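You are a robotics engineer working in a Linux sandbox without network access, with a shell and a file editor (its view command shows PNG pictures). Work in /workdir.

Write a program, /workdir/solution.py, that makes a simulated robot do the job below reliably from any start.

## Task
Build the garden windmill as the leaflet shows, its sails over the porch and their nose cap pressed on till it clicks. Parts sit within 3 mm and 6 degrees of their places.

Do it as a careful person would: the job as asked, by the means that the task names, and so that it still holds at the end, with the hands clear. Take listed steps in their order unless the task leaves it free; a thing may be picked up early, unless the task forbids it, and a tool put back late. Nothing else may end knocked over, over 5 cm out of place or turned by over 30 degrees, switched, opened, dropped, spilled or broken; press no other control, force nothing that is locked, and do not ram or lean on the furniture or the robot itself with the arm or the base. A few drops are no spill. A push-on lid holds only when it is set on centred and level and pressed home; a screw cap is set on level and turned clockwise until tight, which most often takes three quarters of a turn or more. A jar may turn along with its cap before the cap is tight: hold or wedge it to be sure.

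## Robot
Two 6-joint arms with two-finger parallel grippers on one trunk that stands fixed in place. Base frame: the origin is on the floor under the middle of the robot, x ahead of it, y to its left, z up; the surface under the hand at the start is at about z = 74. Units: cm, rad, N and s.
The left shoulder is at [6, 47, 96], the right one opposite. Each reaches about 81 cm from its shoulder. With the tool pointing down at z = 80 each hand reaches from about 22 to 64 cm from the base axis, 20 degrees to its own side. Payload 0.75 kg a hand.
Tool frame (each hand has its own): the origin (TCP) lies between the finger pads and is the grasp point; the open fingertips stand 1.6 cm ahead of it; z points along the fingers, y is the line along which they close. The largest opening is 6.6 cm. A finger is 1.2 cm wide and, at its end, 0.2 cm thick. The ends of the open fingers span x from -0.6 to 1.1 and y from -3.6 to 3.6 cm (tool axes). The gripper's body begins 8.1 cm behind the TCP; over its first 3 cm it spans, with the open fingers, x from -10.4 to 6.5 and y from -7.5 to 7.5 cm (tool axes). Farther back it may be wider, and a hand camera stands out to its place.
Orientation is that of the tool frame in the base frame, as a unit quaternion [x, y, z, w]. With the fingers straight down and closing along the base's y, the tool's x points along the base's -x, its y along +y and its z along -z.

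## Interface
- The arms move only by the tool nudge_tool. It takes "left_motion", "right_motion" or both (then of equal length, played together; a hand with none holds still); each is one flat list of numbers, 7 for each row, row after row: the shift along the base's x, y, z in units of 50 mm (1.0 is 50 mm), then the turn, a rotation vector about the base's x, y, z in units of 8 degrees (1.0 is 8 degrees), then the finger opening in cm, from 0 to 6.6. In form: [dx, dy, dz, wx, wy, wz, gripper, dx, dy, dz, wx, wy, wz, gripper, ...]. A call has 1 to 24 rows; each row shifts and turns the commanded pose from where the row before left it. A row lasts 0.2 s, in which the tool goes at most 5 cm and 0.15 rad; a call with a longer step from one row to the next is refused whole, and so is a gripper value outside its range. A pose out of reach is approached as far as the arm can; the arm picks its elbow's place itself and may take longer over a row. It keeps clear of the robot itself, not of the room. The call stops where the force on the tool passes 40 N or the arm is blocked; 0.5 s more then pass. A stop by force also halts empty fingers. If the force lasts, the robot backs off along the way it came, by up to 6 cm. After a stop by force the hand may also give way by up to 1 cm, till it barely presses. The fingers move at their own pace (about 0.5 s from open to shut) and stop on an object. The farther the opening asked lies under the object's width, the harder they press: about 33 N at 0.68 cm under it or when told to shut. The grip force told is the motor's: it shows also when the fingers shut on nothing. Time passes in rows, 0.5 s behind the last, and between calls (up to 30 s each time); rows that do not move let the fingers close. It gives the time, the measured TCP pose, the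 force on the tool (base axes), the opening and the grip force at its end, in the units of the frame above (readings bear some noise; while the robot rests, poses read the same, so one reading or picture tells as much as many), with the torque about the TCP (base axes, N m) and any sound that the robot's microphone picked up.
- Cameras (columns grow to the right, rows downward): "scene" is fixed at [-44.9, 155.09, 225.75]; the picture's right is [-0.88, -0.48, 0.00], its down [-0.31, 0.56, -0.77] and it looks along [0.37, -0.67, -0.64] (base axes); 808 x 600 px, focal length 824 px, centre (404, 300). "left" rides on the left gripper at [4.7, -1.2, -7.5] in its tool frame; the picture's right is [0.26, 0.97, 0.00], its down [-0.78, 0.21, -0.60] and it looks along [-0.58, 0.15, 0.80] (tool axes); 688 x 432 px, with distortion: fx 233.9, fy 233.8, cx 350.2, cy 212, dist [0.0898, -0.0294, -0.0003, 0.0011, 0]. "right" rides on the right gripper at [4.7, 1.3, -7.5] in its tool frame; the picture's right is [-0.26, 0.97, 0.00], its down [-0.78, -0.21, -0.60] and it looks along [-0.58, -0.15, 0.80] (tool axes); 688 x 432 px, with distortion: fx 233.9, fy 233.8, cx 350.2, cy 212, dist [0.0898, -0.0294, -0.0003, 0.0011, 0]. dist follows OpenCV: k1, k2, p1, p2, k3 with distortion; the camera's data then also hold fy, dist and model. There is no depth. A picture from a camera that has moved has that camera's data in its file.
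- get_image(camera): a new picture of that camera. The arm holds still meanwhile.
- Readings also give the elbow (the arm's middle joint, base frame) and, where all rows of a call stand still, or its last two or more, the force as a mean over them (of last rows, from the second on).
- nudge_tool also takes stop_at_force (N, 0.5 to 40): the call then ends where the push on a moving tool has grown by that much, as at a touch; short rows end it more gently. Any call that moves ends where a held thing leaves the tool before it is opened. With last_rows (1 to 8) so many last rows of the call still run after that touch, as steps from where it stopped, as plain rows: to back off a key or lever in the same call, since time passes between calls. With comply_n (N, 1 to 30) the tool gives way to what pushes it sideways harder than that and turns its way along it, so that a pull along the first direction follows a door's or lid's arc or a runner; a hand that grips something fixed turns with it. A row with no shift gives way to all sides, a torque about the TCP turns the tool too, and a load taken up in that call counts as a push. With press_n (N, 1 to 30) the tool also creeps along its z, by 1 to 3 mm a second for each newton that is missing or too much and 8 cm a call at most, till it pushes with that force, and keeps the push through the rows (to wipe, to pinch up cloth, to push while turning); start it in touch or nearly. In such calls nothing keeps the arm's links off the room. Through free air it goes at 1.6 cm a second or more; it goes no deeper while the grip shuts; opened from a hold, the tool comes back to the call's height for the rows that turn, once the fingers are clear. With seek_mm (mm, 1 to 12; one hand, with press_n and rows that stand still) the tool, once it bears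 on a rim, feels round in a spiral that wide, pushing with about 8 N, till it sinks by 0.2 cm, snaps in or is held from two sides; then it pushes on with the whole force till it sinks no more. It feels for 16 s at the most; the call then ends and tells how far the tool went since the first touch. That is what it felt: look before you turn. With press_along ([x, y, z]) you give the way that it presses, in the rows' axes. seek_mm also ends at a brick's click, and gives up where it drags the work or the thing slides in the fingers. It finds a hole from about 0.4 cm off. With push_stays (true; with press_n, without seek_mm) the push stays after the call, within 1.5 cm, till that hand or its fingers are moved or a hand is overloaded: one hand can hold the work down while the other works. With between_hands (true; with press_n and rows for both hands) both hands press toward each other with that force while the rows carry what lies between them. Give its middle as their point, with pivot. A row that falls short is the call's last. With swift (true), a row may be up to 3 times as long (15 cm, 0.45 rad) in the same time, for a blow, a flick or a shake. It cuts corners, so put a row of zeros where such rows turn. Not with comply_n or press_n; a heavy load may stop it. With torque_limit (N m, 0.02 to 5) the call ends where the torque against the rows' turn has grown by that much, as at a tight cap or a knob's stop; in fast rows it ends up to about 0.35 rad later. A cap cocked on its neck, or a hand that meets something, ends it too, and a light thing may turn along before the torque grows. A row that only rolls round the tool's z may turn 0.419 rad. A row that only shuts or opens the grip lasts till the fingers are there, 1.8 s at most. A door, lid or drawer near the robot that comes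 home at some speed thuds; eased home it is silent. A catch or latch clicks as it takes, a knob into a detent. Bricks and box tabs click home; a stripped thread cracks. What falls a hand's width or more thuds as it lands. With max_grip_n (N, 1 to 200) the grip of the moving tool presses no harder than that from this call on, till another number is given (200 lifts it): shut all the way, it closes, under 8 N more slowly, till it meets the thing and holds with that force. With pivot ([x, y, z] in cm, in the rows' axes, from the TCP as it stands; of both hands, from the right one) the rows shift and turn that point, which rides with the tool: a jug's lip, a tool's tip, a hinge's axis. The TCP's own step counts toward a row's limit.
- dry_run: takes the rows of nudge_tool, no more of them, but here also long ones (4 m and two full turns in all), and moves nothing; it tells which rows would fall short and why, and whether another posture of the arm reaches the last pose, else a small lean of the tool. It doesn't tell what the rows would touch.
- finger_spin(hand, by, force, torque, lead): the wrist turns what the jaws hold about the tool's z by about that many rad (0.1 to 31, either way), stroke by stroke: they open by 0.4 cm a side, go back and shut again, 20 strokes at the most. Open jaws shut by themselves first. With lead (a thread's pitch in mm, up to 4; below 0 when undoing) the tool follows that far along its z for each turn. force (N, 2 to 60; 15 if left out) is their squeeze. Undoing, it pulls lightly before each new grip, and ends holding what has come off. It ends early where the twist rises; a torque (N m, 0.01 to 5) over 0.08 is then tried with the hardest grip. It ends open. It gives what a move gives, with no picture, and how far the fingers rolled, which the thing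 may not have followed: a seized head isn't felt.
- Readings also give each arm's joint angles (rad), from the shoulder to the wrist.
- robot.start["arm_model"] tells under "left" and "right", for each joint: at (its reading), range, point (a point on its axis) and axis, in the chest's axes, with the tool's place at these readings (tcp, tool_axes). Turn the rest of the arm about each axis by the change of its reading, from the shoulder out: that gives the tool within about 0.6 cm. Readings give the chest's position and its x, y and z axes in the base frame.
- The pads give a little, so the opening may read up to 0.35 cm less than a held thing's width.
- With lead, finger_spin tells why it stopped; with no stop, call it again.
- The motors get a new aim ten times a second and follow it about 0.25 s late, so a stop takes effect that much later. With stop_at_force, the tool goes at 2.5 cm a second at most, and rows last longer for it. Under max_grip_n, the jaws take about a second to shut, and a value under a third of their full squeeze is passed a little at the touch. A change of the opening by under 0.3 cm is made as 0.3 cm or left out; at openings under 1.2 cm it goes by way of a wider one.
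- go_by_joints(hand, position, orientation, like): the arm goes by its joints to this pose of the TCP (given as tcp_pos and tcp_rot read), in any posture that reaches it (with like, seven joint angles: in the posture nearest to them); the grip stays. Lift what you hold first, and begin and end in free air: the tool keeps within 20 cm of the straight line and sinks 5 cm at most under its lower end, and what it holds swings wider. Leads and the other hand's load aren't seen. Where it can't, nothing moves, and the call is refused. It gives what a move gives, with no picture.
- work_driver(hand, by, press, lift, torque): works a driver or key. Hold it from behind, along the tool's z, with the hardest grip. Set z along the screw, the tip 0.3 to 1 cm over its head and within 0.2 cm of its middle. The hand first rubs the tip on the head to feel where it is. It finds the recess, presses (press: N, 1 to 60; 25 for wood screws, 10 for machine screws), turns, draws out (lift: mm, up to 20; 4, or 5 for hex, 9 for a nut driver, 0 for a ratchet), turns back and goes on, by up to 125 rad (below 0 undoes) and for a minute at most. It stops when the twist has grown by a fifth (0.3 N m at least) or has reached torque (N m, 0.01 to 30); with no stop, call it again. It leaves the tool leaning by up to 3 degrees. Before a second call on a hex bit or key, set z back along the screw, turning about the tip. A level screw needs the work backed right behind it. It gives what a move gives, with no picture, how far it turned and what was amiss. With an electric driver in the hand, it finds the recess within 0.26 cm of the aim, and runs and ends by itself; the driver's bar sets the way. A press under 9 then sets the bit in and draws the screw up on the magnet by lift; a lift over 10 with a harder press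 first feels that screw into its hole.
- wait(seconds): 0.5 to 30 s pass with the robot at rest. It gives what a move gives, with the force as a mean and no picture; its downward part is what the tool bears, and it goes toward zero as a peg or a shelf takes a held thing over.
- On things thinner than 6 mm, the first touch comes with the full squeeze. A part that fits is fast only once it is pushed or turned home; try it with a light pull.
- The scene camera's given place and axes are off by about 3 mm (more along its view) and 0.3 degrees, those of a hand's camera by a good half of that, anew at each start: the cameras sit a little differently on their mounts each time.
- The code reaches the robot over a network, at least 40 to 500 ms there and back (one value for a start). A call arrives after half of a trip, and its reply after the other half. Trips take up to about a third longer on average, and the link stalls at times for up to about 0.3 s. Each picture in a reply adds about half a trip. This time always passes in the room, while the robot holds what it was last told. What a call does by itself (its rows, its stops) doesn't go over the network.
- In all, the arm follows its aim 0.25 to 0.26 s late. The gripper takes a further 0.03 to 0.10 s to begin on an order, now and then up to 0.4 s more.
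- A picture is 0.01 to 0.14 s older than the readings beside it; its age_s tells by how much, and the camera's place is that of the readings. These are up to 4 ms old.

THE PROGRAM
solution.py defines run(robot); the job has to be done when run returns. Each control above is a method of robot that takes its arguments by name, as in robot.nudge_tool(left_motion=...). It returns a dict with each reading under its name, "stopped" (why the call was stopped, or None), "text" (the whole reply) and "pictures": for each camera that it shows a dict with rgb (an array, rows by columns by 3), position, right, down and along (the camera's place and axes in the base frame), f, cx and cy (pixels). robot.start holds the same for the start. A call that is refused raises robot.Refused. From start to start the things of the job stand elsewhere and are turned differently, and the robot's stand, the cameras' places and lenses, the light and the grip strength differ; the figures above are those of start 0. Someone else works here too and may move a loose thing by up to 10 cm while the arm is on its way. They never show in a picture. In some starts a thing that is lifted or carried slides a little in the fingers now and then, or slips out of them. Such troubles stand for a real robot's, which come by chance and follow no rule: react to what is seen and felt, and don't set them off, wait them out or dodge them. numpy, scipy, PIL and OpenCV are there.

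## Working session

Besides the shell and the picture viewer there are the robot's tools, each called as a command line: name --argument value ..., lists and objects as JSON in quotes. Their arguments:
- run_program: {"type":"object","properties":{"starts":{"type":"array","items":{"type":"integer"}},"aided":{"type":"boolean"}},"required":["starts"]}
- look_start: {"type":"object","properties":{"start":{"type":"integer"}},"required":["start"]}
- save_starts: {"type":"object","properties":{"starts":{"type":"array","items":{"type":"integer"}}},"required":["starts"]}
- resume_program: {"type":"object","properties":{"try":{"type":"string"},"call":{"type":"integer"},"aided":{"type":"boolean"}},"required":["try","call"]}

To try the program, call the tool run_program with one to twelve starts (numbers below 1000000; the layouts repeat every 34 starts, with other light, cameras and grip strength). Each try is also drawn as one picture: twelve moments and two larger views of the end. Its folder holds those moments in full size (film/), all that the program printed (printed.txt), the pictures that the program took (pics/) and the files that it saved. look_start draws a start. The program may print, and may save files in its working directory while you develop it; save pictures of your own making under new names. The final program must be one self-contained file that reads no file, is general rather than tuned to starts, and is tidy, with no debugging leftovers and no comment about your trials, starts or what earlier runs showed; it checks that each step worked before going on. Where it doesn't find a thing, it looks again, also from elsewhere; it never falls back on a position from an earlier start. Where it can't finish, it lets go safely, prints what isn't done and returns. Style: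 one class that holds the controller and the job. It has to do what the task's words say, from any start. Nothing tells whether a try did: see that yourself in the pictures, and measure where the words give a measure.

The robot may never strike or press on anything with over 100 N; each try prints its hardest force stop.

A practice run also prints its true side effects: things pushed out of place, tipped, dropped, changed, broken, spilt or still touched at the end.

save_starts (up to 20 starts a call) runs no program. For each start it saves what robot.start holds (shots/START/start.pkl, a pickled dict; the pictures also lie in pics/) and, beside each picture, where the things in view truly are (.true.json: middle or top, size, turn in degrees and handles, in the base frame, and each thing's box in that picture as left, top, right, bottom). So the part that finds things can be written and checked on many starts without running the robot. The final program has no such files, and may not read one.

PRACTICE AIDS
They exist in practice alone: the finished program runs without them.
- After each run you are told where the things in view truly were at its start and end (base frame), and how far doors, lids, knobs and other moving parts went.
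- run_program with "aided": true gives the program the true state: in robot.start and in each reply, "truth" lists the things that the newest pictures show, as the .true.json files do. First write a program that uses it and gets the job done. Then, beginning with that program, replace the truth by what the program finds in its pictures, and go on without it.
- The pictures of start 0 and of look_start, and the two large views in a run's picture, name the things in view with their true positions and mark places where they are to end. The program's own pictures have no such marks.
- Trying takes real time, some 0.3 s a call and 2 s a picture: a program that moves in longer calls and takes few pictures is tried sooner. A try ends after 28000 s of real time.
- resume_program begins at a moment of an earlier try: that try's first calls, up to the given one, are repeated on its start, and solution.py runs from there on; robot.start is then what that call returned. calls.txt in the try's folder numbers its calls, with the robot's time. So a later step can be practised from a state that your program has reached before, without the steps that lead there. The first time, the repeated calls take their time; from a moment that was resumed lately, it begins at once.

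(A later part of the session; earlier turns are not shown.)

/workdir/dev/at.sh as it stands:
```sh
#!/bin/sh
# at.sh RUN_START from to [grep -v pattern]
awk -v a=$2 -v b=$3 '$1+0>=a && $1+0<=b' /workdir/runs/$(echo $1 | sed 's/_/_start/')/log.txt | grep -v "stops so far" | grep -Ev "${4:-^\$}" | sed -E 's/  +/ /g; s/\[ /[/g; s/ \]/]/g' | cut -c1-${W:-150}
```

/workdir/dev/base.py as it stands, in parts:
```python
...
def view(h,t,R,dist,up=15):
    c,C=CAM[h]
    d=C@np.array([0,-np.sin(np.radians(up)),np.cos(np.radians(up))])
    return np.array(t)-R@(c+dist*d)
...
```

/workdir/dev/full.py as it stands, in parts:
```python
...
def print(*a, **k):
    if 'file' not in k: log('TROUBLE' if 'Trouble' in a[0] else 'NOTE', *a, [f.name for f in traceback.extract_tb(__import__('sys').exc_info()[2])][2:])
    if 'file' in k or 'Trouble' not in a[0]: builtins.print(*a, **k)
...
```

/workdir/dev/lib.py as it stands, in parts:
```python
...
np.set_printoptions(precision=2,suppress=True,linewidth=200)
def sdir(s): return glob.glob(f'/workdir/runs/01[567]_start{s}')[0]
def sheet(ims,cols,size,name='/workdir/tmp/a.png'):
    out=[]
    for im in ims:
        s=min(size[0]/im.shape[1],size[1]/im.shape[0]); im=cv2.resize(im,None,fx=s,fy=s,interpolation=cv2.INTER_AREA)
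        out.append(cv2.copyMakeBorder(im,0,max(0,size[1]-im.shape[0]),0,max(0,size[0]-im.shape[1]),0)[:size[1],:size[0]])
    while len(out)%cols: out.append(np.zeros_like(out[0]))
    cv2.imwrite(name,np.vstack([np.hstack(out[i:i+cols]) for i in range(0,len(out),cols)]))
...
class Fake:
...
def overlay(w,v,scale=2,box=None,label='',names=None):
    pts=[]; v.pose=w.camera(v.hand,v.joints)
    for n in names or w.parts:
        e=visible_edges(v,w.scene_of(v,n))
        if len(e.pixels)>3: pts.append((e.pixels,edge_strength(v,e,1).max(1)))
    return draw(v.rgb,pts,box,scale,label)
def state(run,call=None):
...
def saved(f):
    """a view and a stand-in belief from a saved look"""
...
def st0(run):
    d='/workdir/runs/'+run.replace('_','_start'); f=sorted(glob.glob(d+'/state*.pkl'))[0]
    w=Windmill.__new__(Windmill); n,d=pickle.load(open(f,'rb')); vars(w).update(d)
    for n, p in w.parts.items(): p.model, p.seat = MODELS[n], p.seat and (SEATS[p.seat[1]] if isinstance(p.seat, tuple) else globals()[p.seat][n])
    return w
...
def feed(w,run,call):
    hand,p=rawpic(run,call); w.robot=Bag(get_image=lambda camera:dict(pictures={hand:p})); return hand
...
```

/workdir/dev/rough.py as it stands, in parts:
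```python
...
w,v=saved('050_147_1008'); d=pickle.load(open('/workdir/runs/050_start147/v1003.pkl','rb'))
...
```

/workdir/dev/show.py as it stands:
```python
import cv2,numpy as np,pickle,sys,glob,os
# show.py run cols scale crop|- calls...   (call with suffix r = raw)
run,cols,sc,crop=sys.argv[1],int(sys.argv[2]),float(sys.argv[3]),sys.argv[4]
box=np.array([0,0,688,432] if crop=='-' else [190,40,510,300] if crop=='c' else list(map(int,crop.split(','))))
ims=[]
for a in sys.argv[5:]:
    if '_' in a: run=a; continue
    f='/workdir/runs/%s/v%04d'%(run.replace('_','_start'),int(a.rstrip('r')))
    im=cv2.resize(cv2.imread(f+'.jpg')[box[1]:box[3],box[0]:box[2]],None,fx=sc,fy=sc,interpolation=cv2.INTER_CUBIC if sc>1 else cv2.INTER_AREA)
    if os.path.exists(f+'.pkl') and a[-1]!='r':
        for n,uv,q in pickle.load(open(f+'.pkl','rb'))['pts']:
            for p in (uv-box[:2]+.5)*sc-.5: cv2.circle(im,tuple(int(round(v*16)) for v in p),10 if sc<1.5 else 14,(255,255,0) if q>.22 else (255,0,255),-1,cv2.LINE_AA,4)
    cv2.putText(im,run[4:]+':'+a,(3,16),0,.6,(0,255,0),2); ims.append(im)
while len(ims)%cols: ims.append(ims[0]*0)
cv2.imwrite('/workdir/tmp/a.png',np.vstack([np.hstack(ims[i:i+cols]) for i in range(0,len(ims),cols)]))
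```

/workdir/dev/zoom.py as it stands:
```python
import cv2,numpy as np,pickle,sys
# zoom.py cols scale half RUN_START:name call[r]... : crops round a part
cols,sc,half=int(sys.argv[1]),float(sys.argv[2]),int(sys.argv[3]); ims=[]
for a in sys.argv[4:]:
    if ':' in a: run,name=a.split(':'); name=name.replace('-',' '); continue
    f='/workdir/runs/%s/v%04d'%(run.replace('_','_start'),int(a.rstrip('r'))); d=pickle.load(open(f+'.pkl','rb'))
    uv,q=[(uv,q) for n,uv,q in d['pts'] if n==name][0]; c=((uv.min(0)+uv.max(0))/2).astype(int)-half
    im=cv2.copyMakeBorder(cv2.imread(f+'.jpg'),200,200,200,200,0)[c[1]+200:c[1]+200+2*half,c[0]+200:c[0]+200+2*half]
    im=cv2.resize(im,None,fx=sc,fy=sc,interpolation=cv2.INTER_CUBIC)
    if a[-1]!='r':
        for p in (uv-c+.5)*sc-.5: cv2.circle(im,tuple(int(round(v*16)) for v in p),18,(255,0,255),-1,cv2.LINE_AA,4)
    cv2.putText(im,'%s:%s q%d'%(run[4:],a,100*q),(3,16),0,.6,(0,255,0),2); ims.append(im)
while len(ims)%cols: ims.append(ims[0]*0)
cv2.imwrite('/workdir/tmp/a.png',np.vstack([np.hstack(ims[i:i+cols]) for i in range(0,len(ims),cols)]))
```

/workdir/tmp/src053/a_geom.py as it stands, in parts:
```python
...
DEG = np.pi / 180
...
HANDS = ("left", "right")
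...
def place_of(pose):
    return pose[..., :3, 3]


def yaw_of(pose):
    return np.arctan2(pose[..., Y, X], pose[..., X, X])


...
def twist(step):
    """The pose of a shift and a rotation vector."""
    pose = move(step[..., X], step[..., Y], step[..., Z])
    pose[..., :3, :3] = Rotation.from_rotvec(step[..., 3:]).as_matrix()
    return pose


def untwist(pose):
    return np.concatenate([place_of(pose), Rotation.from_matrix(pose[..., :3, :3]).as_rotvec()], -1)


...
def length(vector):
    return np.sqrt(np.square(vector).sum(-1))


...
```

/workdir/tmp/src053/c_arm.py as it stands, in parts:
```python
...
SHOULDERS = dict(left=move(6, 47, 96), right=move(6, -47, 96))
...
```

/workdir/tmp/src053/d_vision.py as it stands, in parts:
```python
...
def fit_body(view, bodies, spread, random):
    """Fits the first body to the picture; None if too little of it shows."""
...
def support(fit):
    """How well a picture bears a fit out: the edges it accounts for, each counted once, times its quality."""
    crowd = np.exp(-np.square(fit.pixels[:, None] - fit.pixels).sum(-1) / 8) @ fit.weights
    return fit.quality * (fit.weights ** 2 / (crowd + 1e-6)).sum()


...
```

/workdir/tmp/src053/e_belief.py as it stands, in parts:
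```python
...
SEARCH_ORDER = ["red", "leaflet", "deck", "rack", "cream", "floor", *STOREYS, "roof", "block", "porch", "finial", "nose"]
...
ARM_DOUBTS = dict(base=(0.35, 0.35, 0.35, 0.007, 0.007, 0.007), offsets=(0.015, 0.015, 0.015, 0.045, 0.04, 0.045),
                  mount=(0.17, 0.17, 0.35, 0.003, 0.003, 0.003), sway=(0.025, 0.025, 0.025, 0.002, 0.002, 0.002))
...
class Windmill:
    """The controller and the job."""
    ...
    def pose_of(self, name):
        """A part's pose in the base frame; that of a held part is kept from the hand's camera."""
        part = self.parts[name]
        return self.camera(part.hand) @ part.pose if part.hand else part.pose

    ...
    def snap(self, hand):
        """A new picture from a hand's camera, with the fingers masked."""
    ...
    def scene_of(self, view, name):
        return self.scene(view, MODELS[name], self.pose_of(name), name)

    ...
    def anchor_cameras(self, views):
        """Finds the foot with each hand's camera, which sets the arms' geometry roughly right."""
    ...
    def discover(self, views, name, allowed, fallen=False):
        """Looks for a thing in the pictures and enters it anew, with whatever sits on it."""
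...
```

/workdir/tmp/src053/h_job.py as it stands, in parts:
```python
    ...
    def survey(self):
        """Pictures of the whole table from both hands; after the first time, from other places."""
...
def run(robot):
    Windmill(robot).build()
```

View /workdir/tmp/a.png

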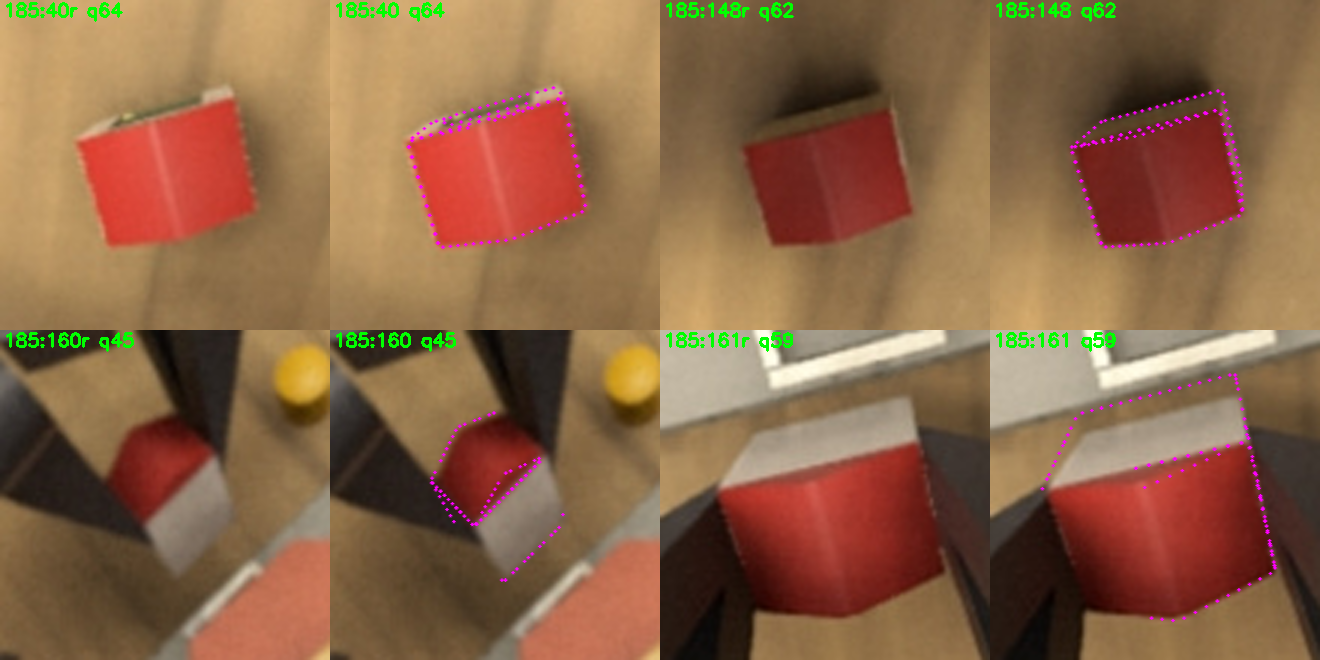

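```bash
cd /workdir; head -30 runs/053_start185/log.txt | cut -c1-200; ls runs/053_start185/v00[0-3]*.jpg | xargs -n1 basename | tr '\n' ' '; cat dev/det.py | head -40; cat > tmp/t3.py <<'EOF'
exec(open('/workdir/dev/lib.py').read())
for r in ('053_185','053_184','053_186'):
  for w in (st0(r),state(r)):
    for h in HANDS:
        a=w.arms[h]; print(r,h,'base',untwist(inv(SHOULDERS[h])@a.base)/ARM_DOUBTS['base'],'off',a.offsets/ARM_DOUBTS['offsets'],'mount',untwist(inv(a.told_mount)@a.mount)/ARM_DOUBTS['mount'])
EOF
python tmp/t3.py
```

```text
26 facing deck [761.23   0.  ]
26 facing floor [  0.   959.38]
26 facing large [  0.   751.16]
26 facing medium [  0.   787.15]
26 facing small [  0.   564.62]
26 facing roof [ 0.   61.05]
26 facing porch [ 0.   61.55]
26 facing roof [ 0.   68.75]
26 facing floor [   0.   1141.91]
26 facing deck [   0.   1160.09]
26 facing small [  0.   560.38]
26 facing foot [   0.    980.8  1556.04 1514.94]
26 facing large [   0.   1055.77]
26 facing porch [  0.   146.01]
26 facing medium [  0.   915.31]
33 facing deck [  0.   599.16]
37 facing roof [  0.   738.58]
37 ===== site cpu 15
37 site [55.43 -3.94  0.22] [array([39.,  2., -0.])] ['porch', 'floor'] 19.24
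37 plan porch to None skew 0.00 right 1.11 2.60 0.17
40 upset porch 1 [-0.03 -0.99  0.11 -0.   -0.    0.  ] 19.66
40   look right roo:2 cre:17 foo:30 red:29 nos:3 blo:0 por:64
44   look right roo:2 cre:1 foo:43 por:61 nos:3 red:12
44 at grip [ 0.02 -0.1   0.15  0.    0.    0.  ]
47   look right foo:35 roo:1 cre:2 nos:3 red:25 por:21
47 held 2.48 [-0.    0.   -0.15 -0.   -0.    0.  ]
49   look right red:43 blo:17 cre:9 por:21
53   look right red:42 blo:14 cre:9 por:22
53 hover [0.   0.   0.35] [-0.01  0.01  0.3  -0.   -0.    0.  ] [-0.03 -0.01  0.02]
54 lower [ 0.07  0.06  0.01  0.   -0.    0.  ] [ 0. -0.  0.]
v0003.jpg v0006.jpg v0008.jpg v0010.jpg v0012.jpg v0014.jpg v0016.jpg v0018.jpg v0020.jpg v0022.jpg v0024.jpg v0026.jpg v0029.jpg v0031.jpg v0033.jpg v0037.jpg from lib import *
from multiprocessing import Pool
args=[a for a in sys.argv[1:] if a.isdigit()]
def one(s):
    t=time.time(); r=Fake(s); w=Windmill(r); views=[w.snap(h) for i in range(6) for h in HANDS]; M={}
    w.anchor_cameras(views); bad=[]
    for n in SEARCH_ORDER:
        f=w.discover(views,n,w.on_table)
        if not f: bad.append('no '+n)
        else: M[n]=(f.merit,s)
    w.learn_from(views,[n for n in w.parts if n!='leaflet'])
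    for n,k in LOOKALIKES.items():
        if n in w.parts: w.face_right_way(views,n)
    for n,p in r.truth.items():
        if n in w.parts:
            d=place_of(w.pose_of(n))-place_of(p); a=wrap(yaw_of(w.pose_of(n))-yaw_of(p),2*np.pi/MODELS[n].turns)/DEG
            if length(d)>1.9 or (abs(a)>4 and MODELS[n].turns<9): bad.append(f'{n} {d.round(1)} {a:.0f} rev={w.reversible.get(n)}')
    if 'finial' in w.parts and w.pose_of('finial')[Z,Z]<.5: bad.append('lying')
    if bad: print(s,round(time.time()-t,1),bad,flush=True)
    return s,M
res=Pool(2).map(one,list(map(int,args)) or range(34),1)
for n in SEARCH_ORDER:
    m=np.array(sorted(r[1][n] for r in res if n in r[1])); print('%-8s'%n,np.median(m,0)[:1],'worst',*m[:3])
053_185 left base [-0.14 -0.32  0.14  0.2  -0.8   0.1 ] off [ 0.22  0.55 -0.22 -0.01  0.51  0.55] mount [ 1.45  1.4  -0.9  -0.32  0.42  0.2 ]
053_185 right base [-0.24  1.35 -0.61 -0.05 -0.36  0.07] off [ 0.16  0.02 -0.35  0.1  -0.17  0.65] mount [-3.26  0.09 -0.63  0.23 -0.82 -0.19]
053_185 left base [-0.81 -0.05  0.25  0.19 -1.06  0.18] off [ 0.39  0.66 -0.07 -0.    0.44  0.55] mount [ 1.38  1.35 -1.02 -0.47  0.6   0.44]
053_185 right base [-1.26  1.7   0.23 -0.44  0.23 -0.04] off [-0.08  0.03 -0.48  0.06 -0.17  0.68] mount [-0.37 -2.07 -0.43 -2.38  0.5  -1.19]
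053_184 left base [-0.04  0.53  0.35 -0.54  1.3   0.19] off [ 0.41 -0.34 -0.24 -0.67  0.04 -0.15] mount [ 0.52  0.4  -0.98  0.54 -0.09 -0.14]
053_184 right base [-1.02 -0.74  0.1  -0.3  -0.47  0.28] off [ 0.6   0.26 -0.27 -0.77 -0.1  -0.03] mount [-0.14  0.35  0.03  0.14 -0.27 -0.18]
053_184 left base [-0.84 -0.54  0.06 -0.49  1.37  0.23] off [ 0.5  -0.42 -0.3  -0.67  0.1  -0.16] mount [ 1.5   1.05 -0.63 -0.42 -0.11  0.1 ]
053_184 right base [-0.97 -0.86  0.32 -0.42 -0.91  0.29] off [ 0.62  0.35  0.24 -0.77 -0.28  0.  ] mount [-0.53  0.31 -0.31  0.16  0.33  0.09]
053_186 left base [-0.58  0.27  0.29  0.09 -1.14  0.04] off [0.09 0.4  0.15 0.22 0.25 0.21] mount [-0.03  0.88 -1.16  0.5  -0.2  -0.13]
053_186 right base [-0.24 -0.47 -0.06 -0.76 -0.24  0.28] off [ 0.59 -0.32  0.36 -0.34 -0.21 -0.57] mount [ 0.2  -0.49  0.93 -0.47 -0.9  -0.71]
053_186 left base [-0.99 -0.82  0.2  -0.29 -1.92  0.06] off [0.13 0.71 0.43 0.2  0.1  0.22] mount [ 1.43  1.51 -1.03  0.62  0.56  0.47]
053_186 right base [-0.69 -0.44  0.27 -0.35 -0.42  0.24] off [ 0.52 -0.03  0.42 -0.38 -0.3  -0.55] mount [-0.13 -0.74  1.06 -0.72 -0.17 -0.88]
```

```bash
cd /workdir; cat > dev/survey.py <<'EOF'
exec(open('/workdir/dev/lib.py').read())
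def survey_of(run,seed=0):
    d='/workdir/runs/'+run.replace('_','_start'); s=st0(run)
    w=Windmill(Fake(0)); w.random=np.random.default_rng(seed)
    for h in HANDS: w.arms[h].mount=w.arms[h].told_mount=s.arms[h].told_mount
    views=[]
    for f in sorted(glob.glob(d+'/v*.jpg'))[:12]:
        if os.path.exists(f[:-3]+'pkl'): break
        views.append(w.snap(feed(w,run,int(f[-8:-4]))))
    return w,views
def arms(w):
    for h in HANDS:
        a=w.arms[h]; print('   ',h,'base',untwist(inv(SHOULDERS[h])@a.base)/ARM_DOUBTS['base'],'off',a.offsets/ARM_DOUBTS['offsets'],'mount',untwist(inv(a.told_mount)@a.mount)/ARM_DOUBTS['mount'])
EOF
cat > tmp/t4.py <<'EOF'
exec(open('/workdir/dev/survey.py').read())
w,views=survey_of('053_185')
_o=Windmill.observe
def obs(s,view,name,guess=None,upset=None):
    f=_o(s,view,name,guess,upset)
    if f: print(' %s%d %s q%d'%(view.hand[0],[v is view for v in views].index(True)//2,name[:4],100*f.quality),'d%.1f'%length(f.step[:3]) if length(f.step[:3])>.4 else '',end='')
    return f
Windmill.observe=obs
w.anchor_cameras(views); print(); arms(w)
for n in SEARCH_ORDER:
    print(n,end=':'); f=w.discover(views,n,w.on_table); print('\n   ',f and round(f.merit,2), f and place_of(w.pose_of(n)))
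arms(w)
sheet([overlay(w,v,1,label=v.hand+str(i//2)) for i,v in enumerate(views) if v.hand=='right'],2,(688,432))
EOF
python tmp/t4.py | cut -c1-700
```

```text
 l3 foot q57  r2 foot q56  l0 foot q45 d0.8 r0 foot q54  l1 foot q37  r1 foot q52  l2 foot q51  r2 foot q55  l3 foot q58  r3 foot q57  l4 foot q36  r4 foot q52  l3 foot q57  r2 foot q55  l0 foot q46  r0 foot q55  l1 foot q37  r1 foot q52  l2 foot q51  r2 foot q56  l3 foot q58  r3 foot q56  l4 foot q36  r4 foot q52 
    left base [ 0.08  0.5   0.93  0.4  -0.53  0.07] off [ 0.16  0.72 -0.63  0.04  0.55  0.51] mount [ 0.15  0.7  -0.8   0.25 -0.17 -0.1 ]
    right base [-0.1  -0.52  0.01  0.54 -0.55  0.12] off [ 0.26  0.34 -0.5   0.06 -0.13  0.7 ] mount [-0.52 -1.2  -0.2  -0.76 -0.56 -0.3 ]
red: r3 red q59  r2 red q61  r1 red q58 
    0.78 [ 56.27 -33.25  74.  ]
leaflet: r2 leaf q84  r1 leaf q84  l1 leaf q75 
    1.05 [70.2  -0.03 74.02]
deck: l1 deck q27  l3 deck q38  l2 deck q37 
    0.48 [55.63 19.49 74.  ]
rack: l0 rack q38  l0 rail q39  l0 rail q41  l0 rail q49  l0 rail q49  l0 rail q76  l0 rail q69  l0 rail q41  l0 rail q40  l1 rack q45  l1 rail q82  l1 rail q71  l1 rail q45  l1 rail q41  l1 rail q40  l1 rail q41  r0 rack q59  r0 rail q50  r0 rail q51  r0 rail q42  r0 rail q49  r0 rail q45  r0 rail q43 
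    0.76 [35.01 20.55 74.01]
cream: r1 crea q68  r4 crea q65  r0 crea q65 
    0.85 [ 40.66 -28.82  74.  ]
floor: r0 floo q53  l0 floo q54  l5 floo q43 
    0.6 [30.52  0.69 74.  ]
large: l3 larg q53  l4 larg q52  l2 larg q60 
    0.65 [61.32 38.37 74.  ]
medium: l4 medi q50  l5 medi q54  l1 medi q65 
    0.67 [46.84 51.1  74.  ]
small: l5 smal q47  l0 smal q65 
    0.65 [31.36 46.52 74.  ]
roof: r0 roof q61  r5 roof q69  l0 roof q51 
    0.83 [ 27.03 -15.2   74.  ]
block: r5 bloc q39 d0.7 r5 shaf q21  r0 bloc q6  r0 shaf q30 
    0.52 [ 30.88 -39.56  74.  ]
porch: r1 porc q64  r0 porc q60  l1 porc q52 
    0.69 [ 40.95 -10.35  74.  ]
finial: r5 fini q57  r0 fini q55 d0.5 l0 fini q30 d0.5
    0.54 [ 32.29 -32.83  74.  ]
nose: r0 nose q49  l0 nose q60  r5 nose q66 
    0.6 [31.7  -9.14 74.  ]
    left base [ 0.01  0.44  0.1   0.29 -0.96  0.11] off [ 0.24  0.61 -0.35 -0.01  0.55  0.55] mount [-0.03  1.23 -0.82  0.1   0.09  0.11]
    right base [-0.19 -0.15  0.11 -0.09 -0.19  0.07] off [ 0.14  0.13 -0.29  0.09 -0.22  0.67] mount [-0.18 -0.71 -0.42 -0.2  -0.49 -0.29]
```

View /workdir/tmp/a.png

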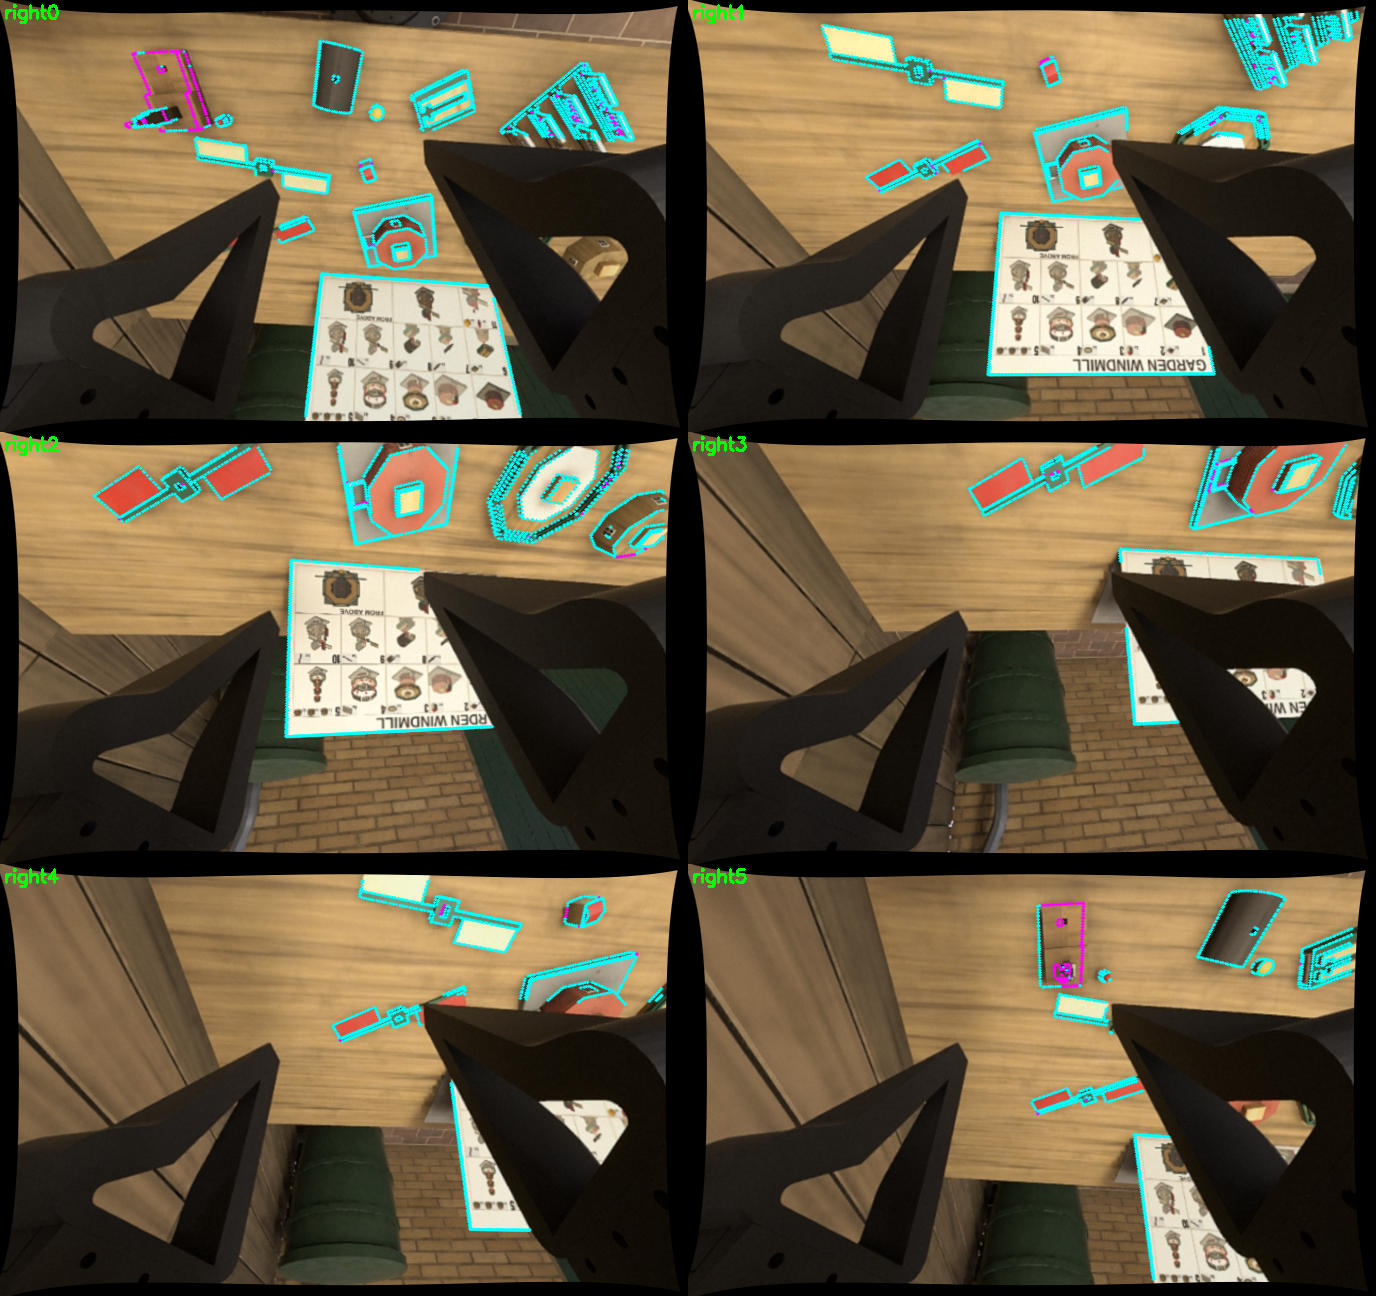

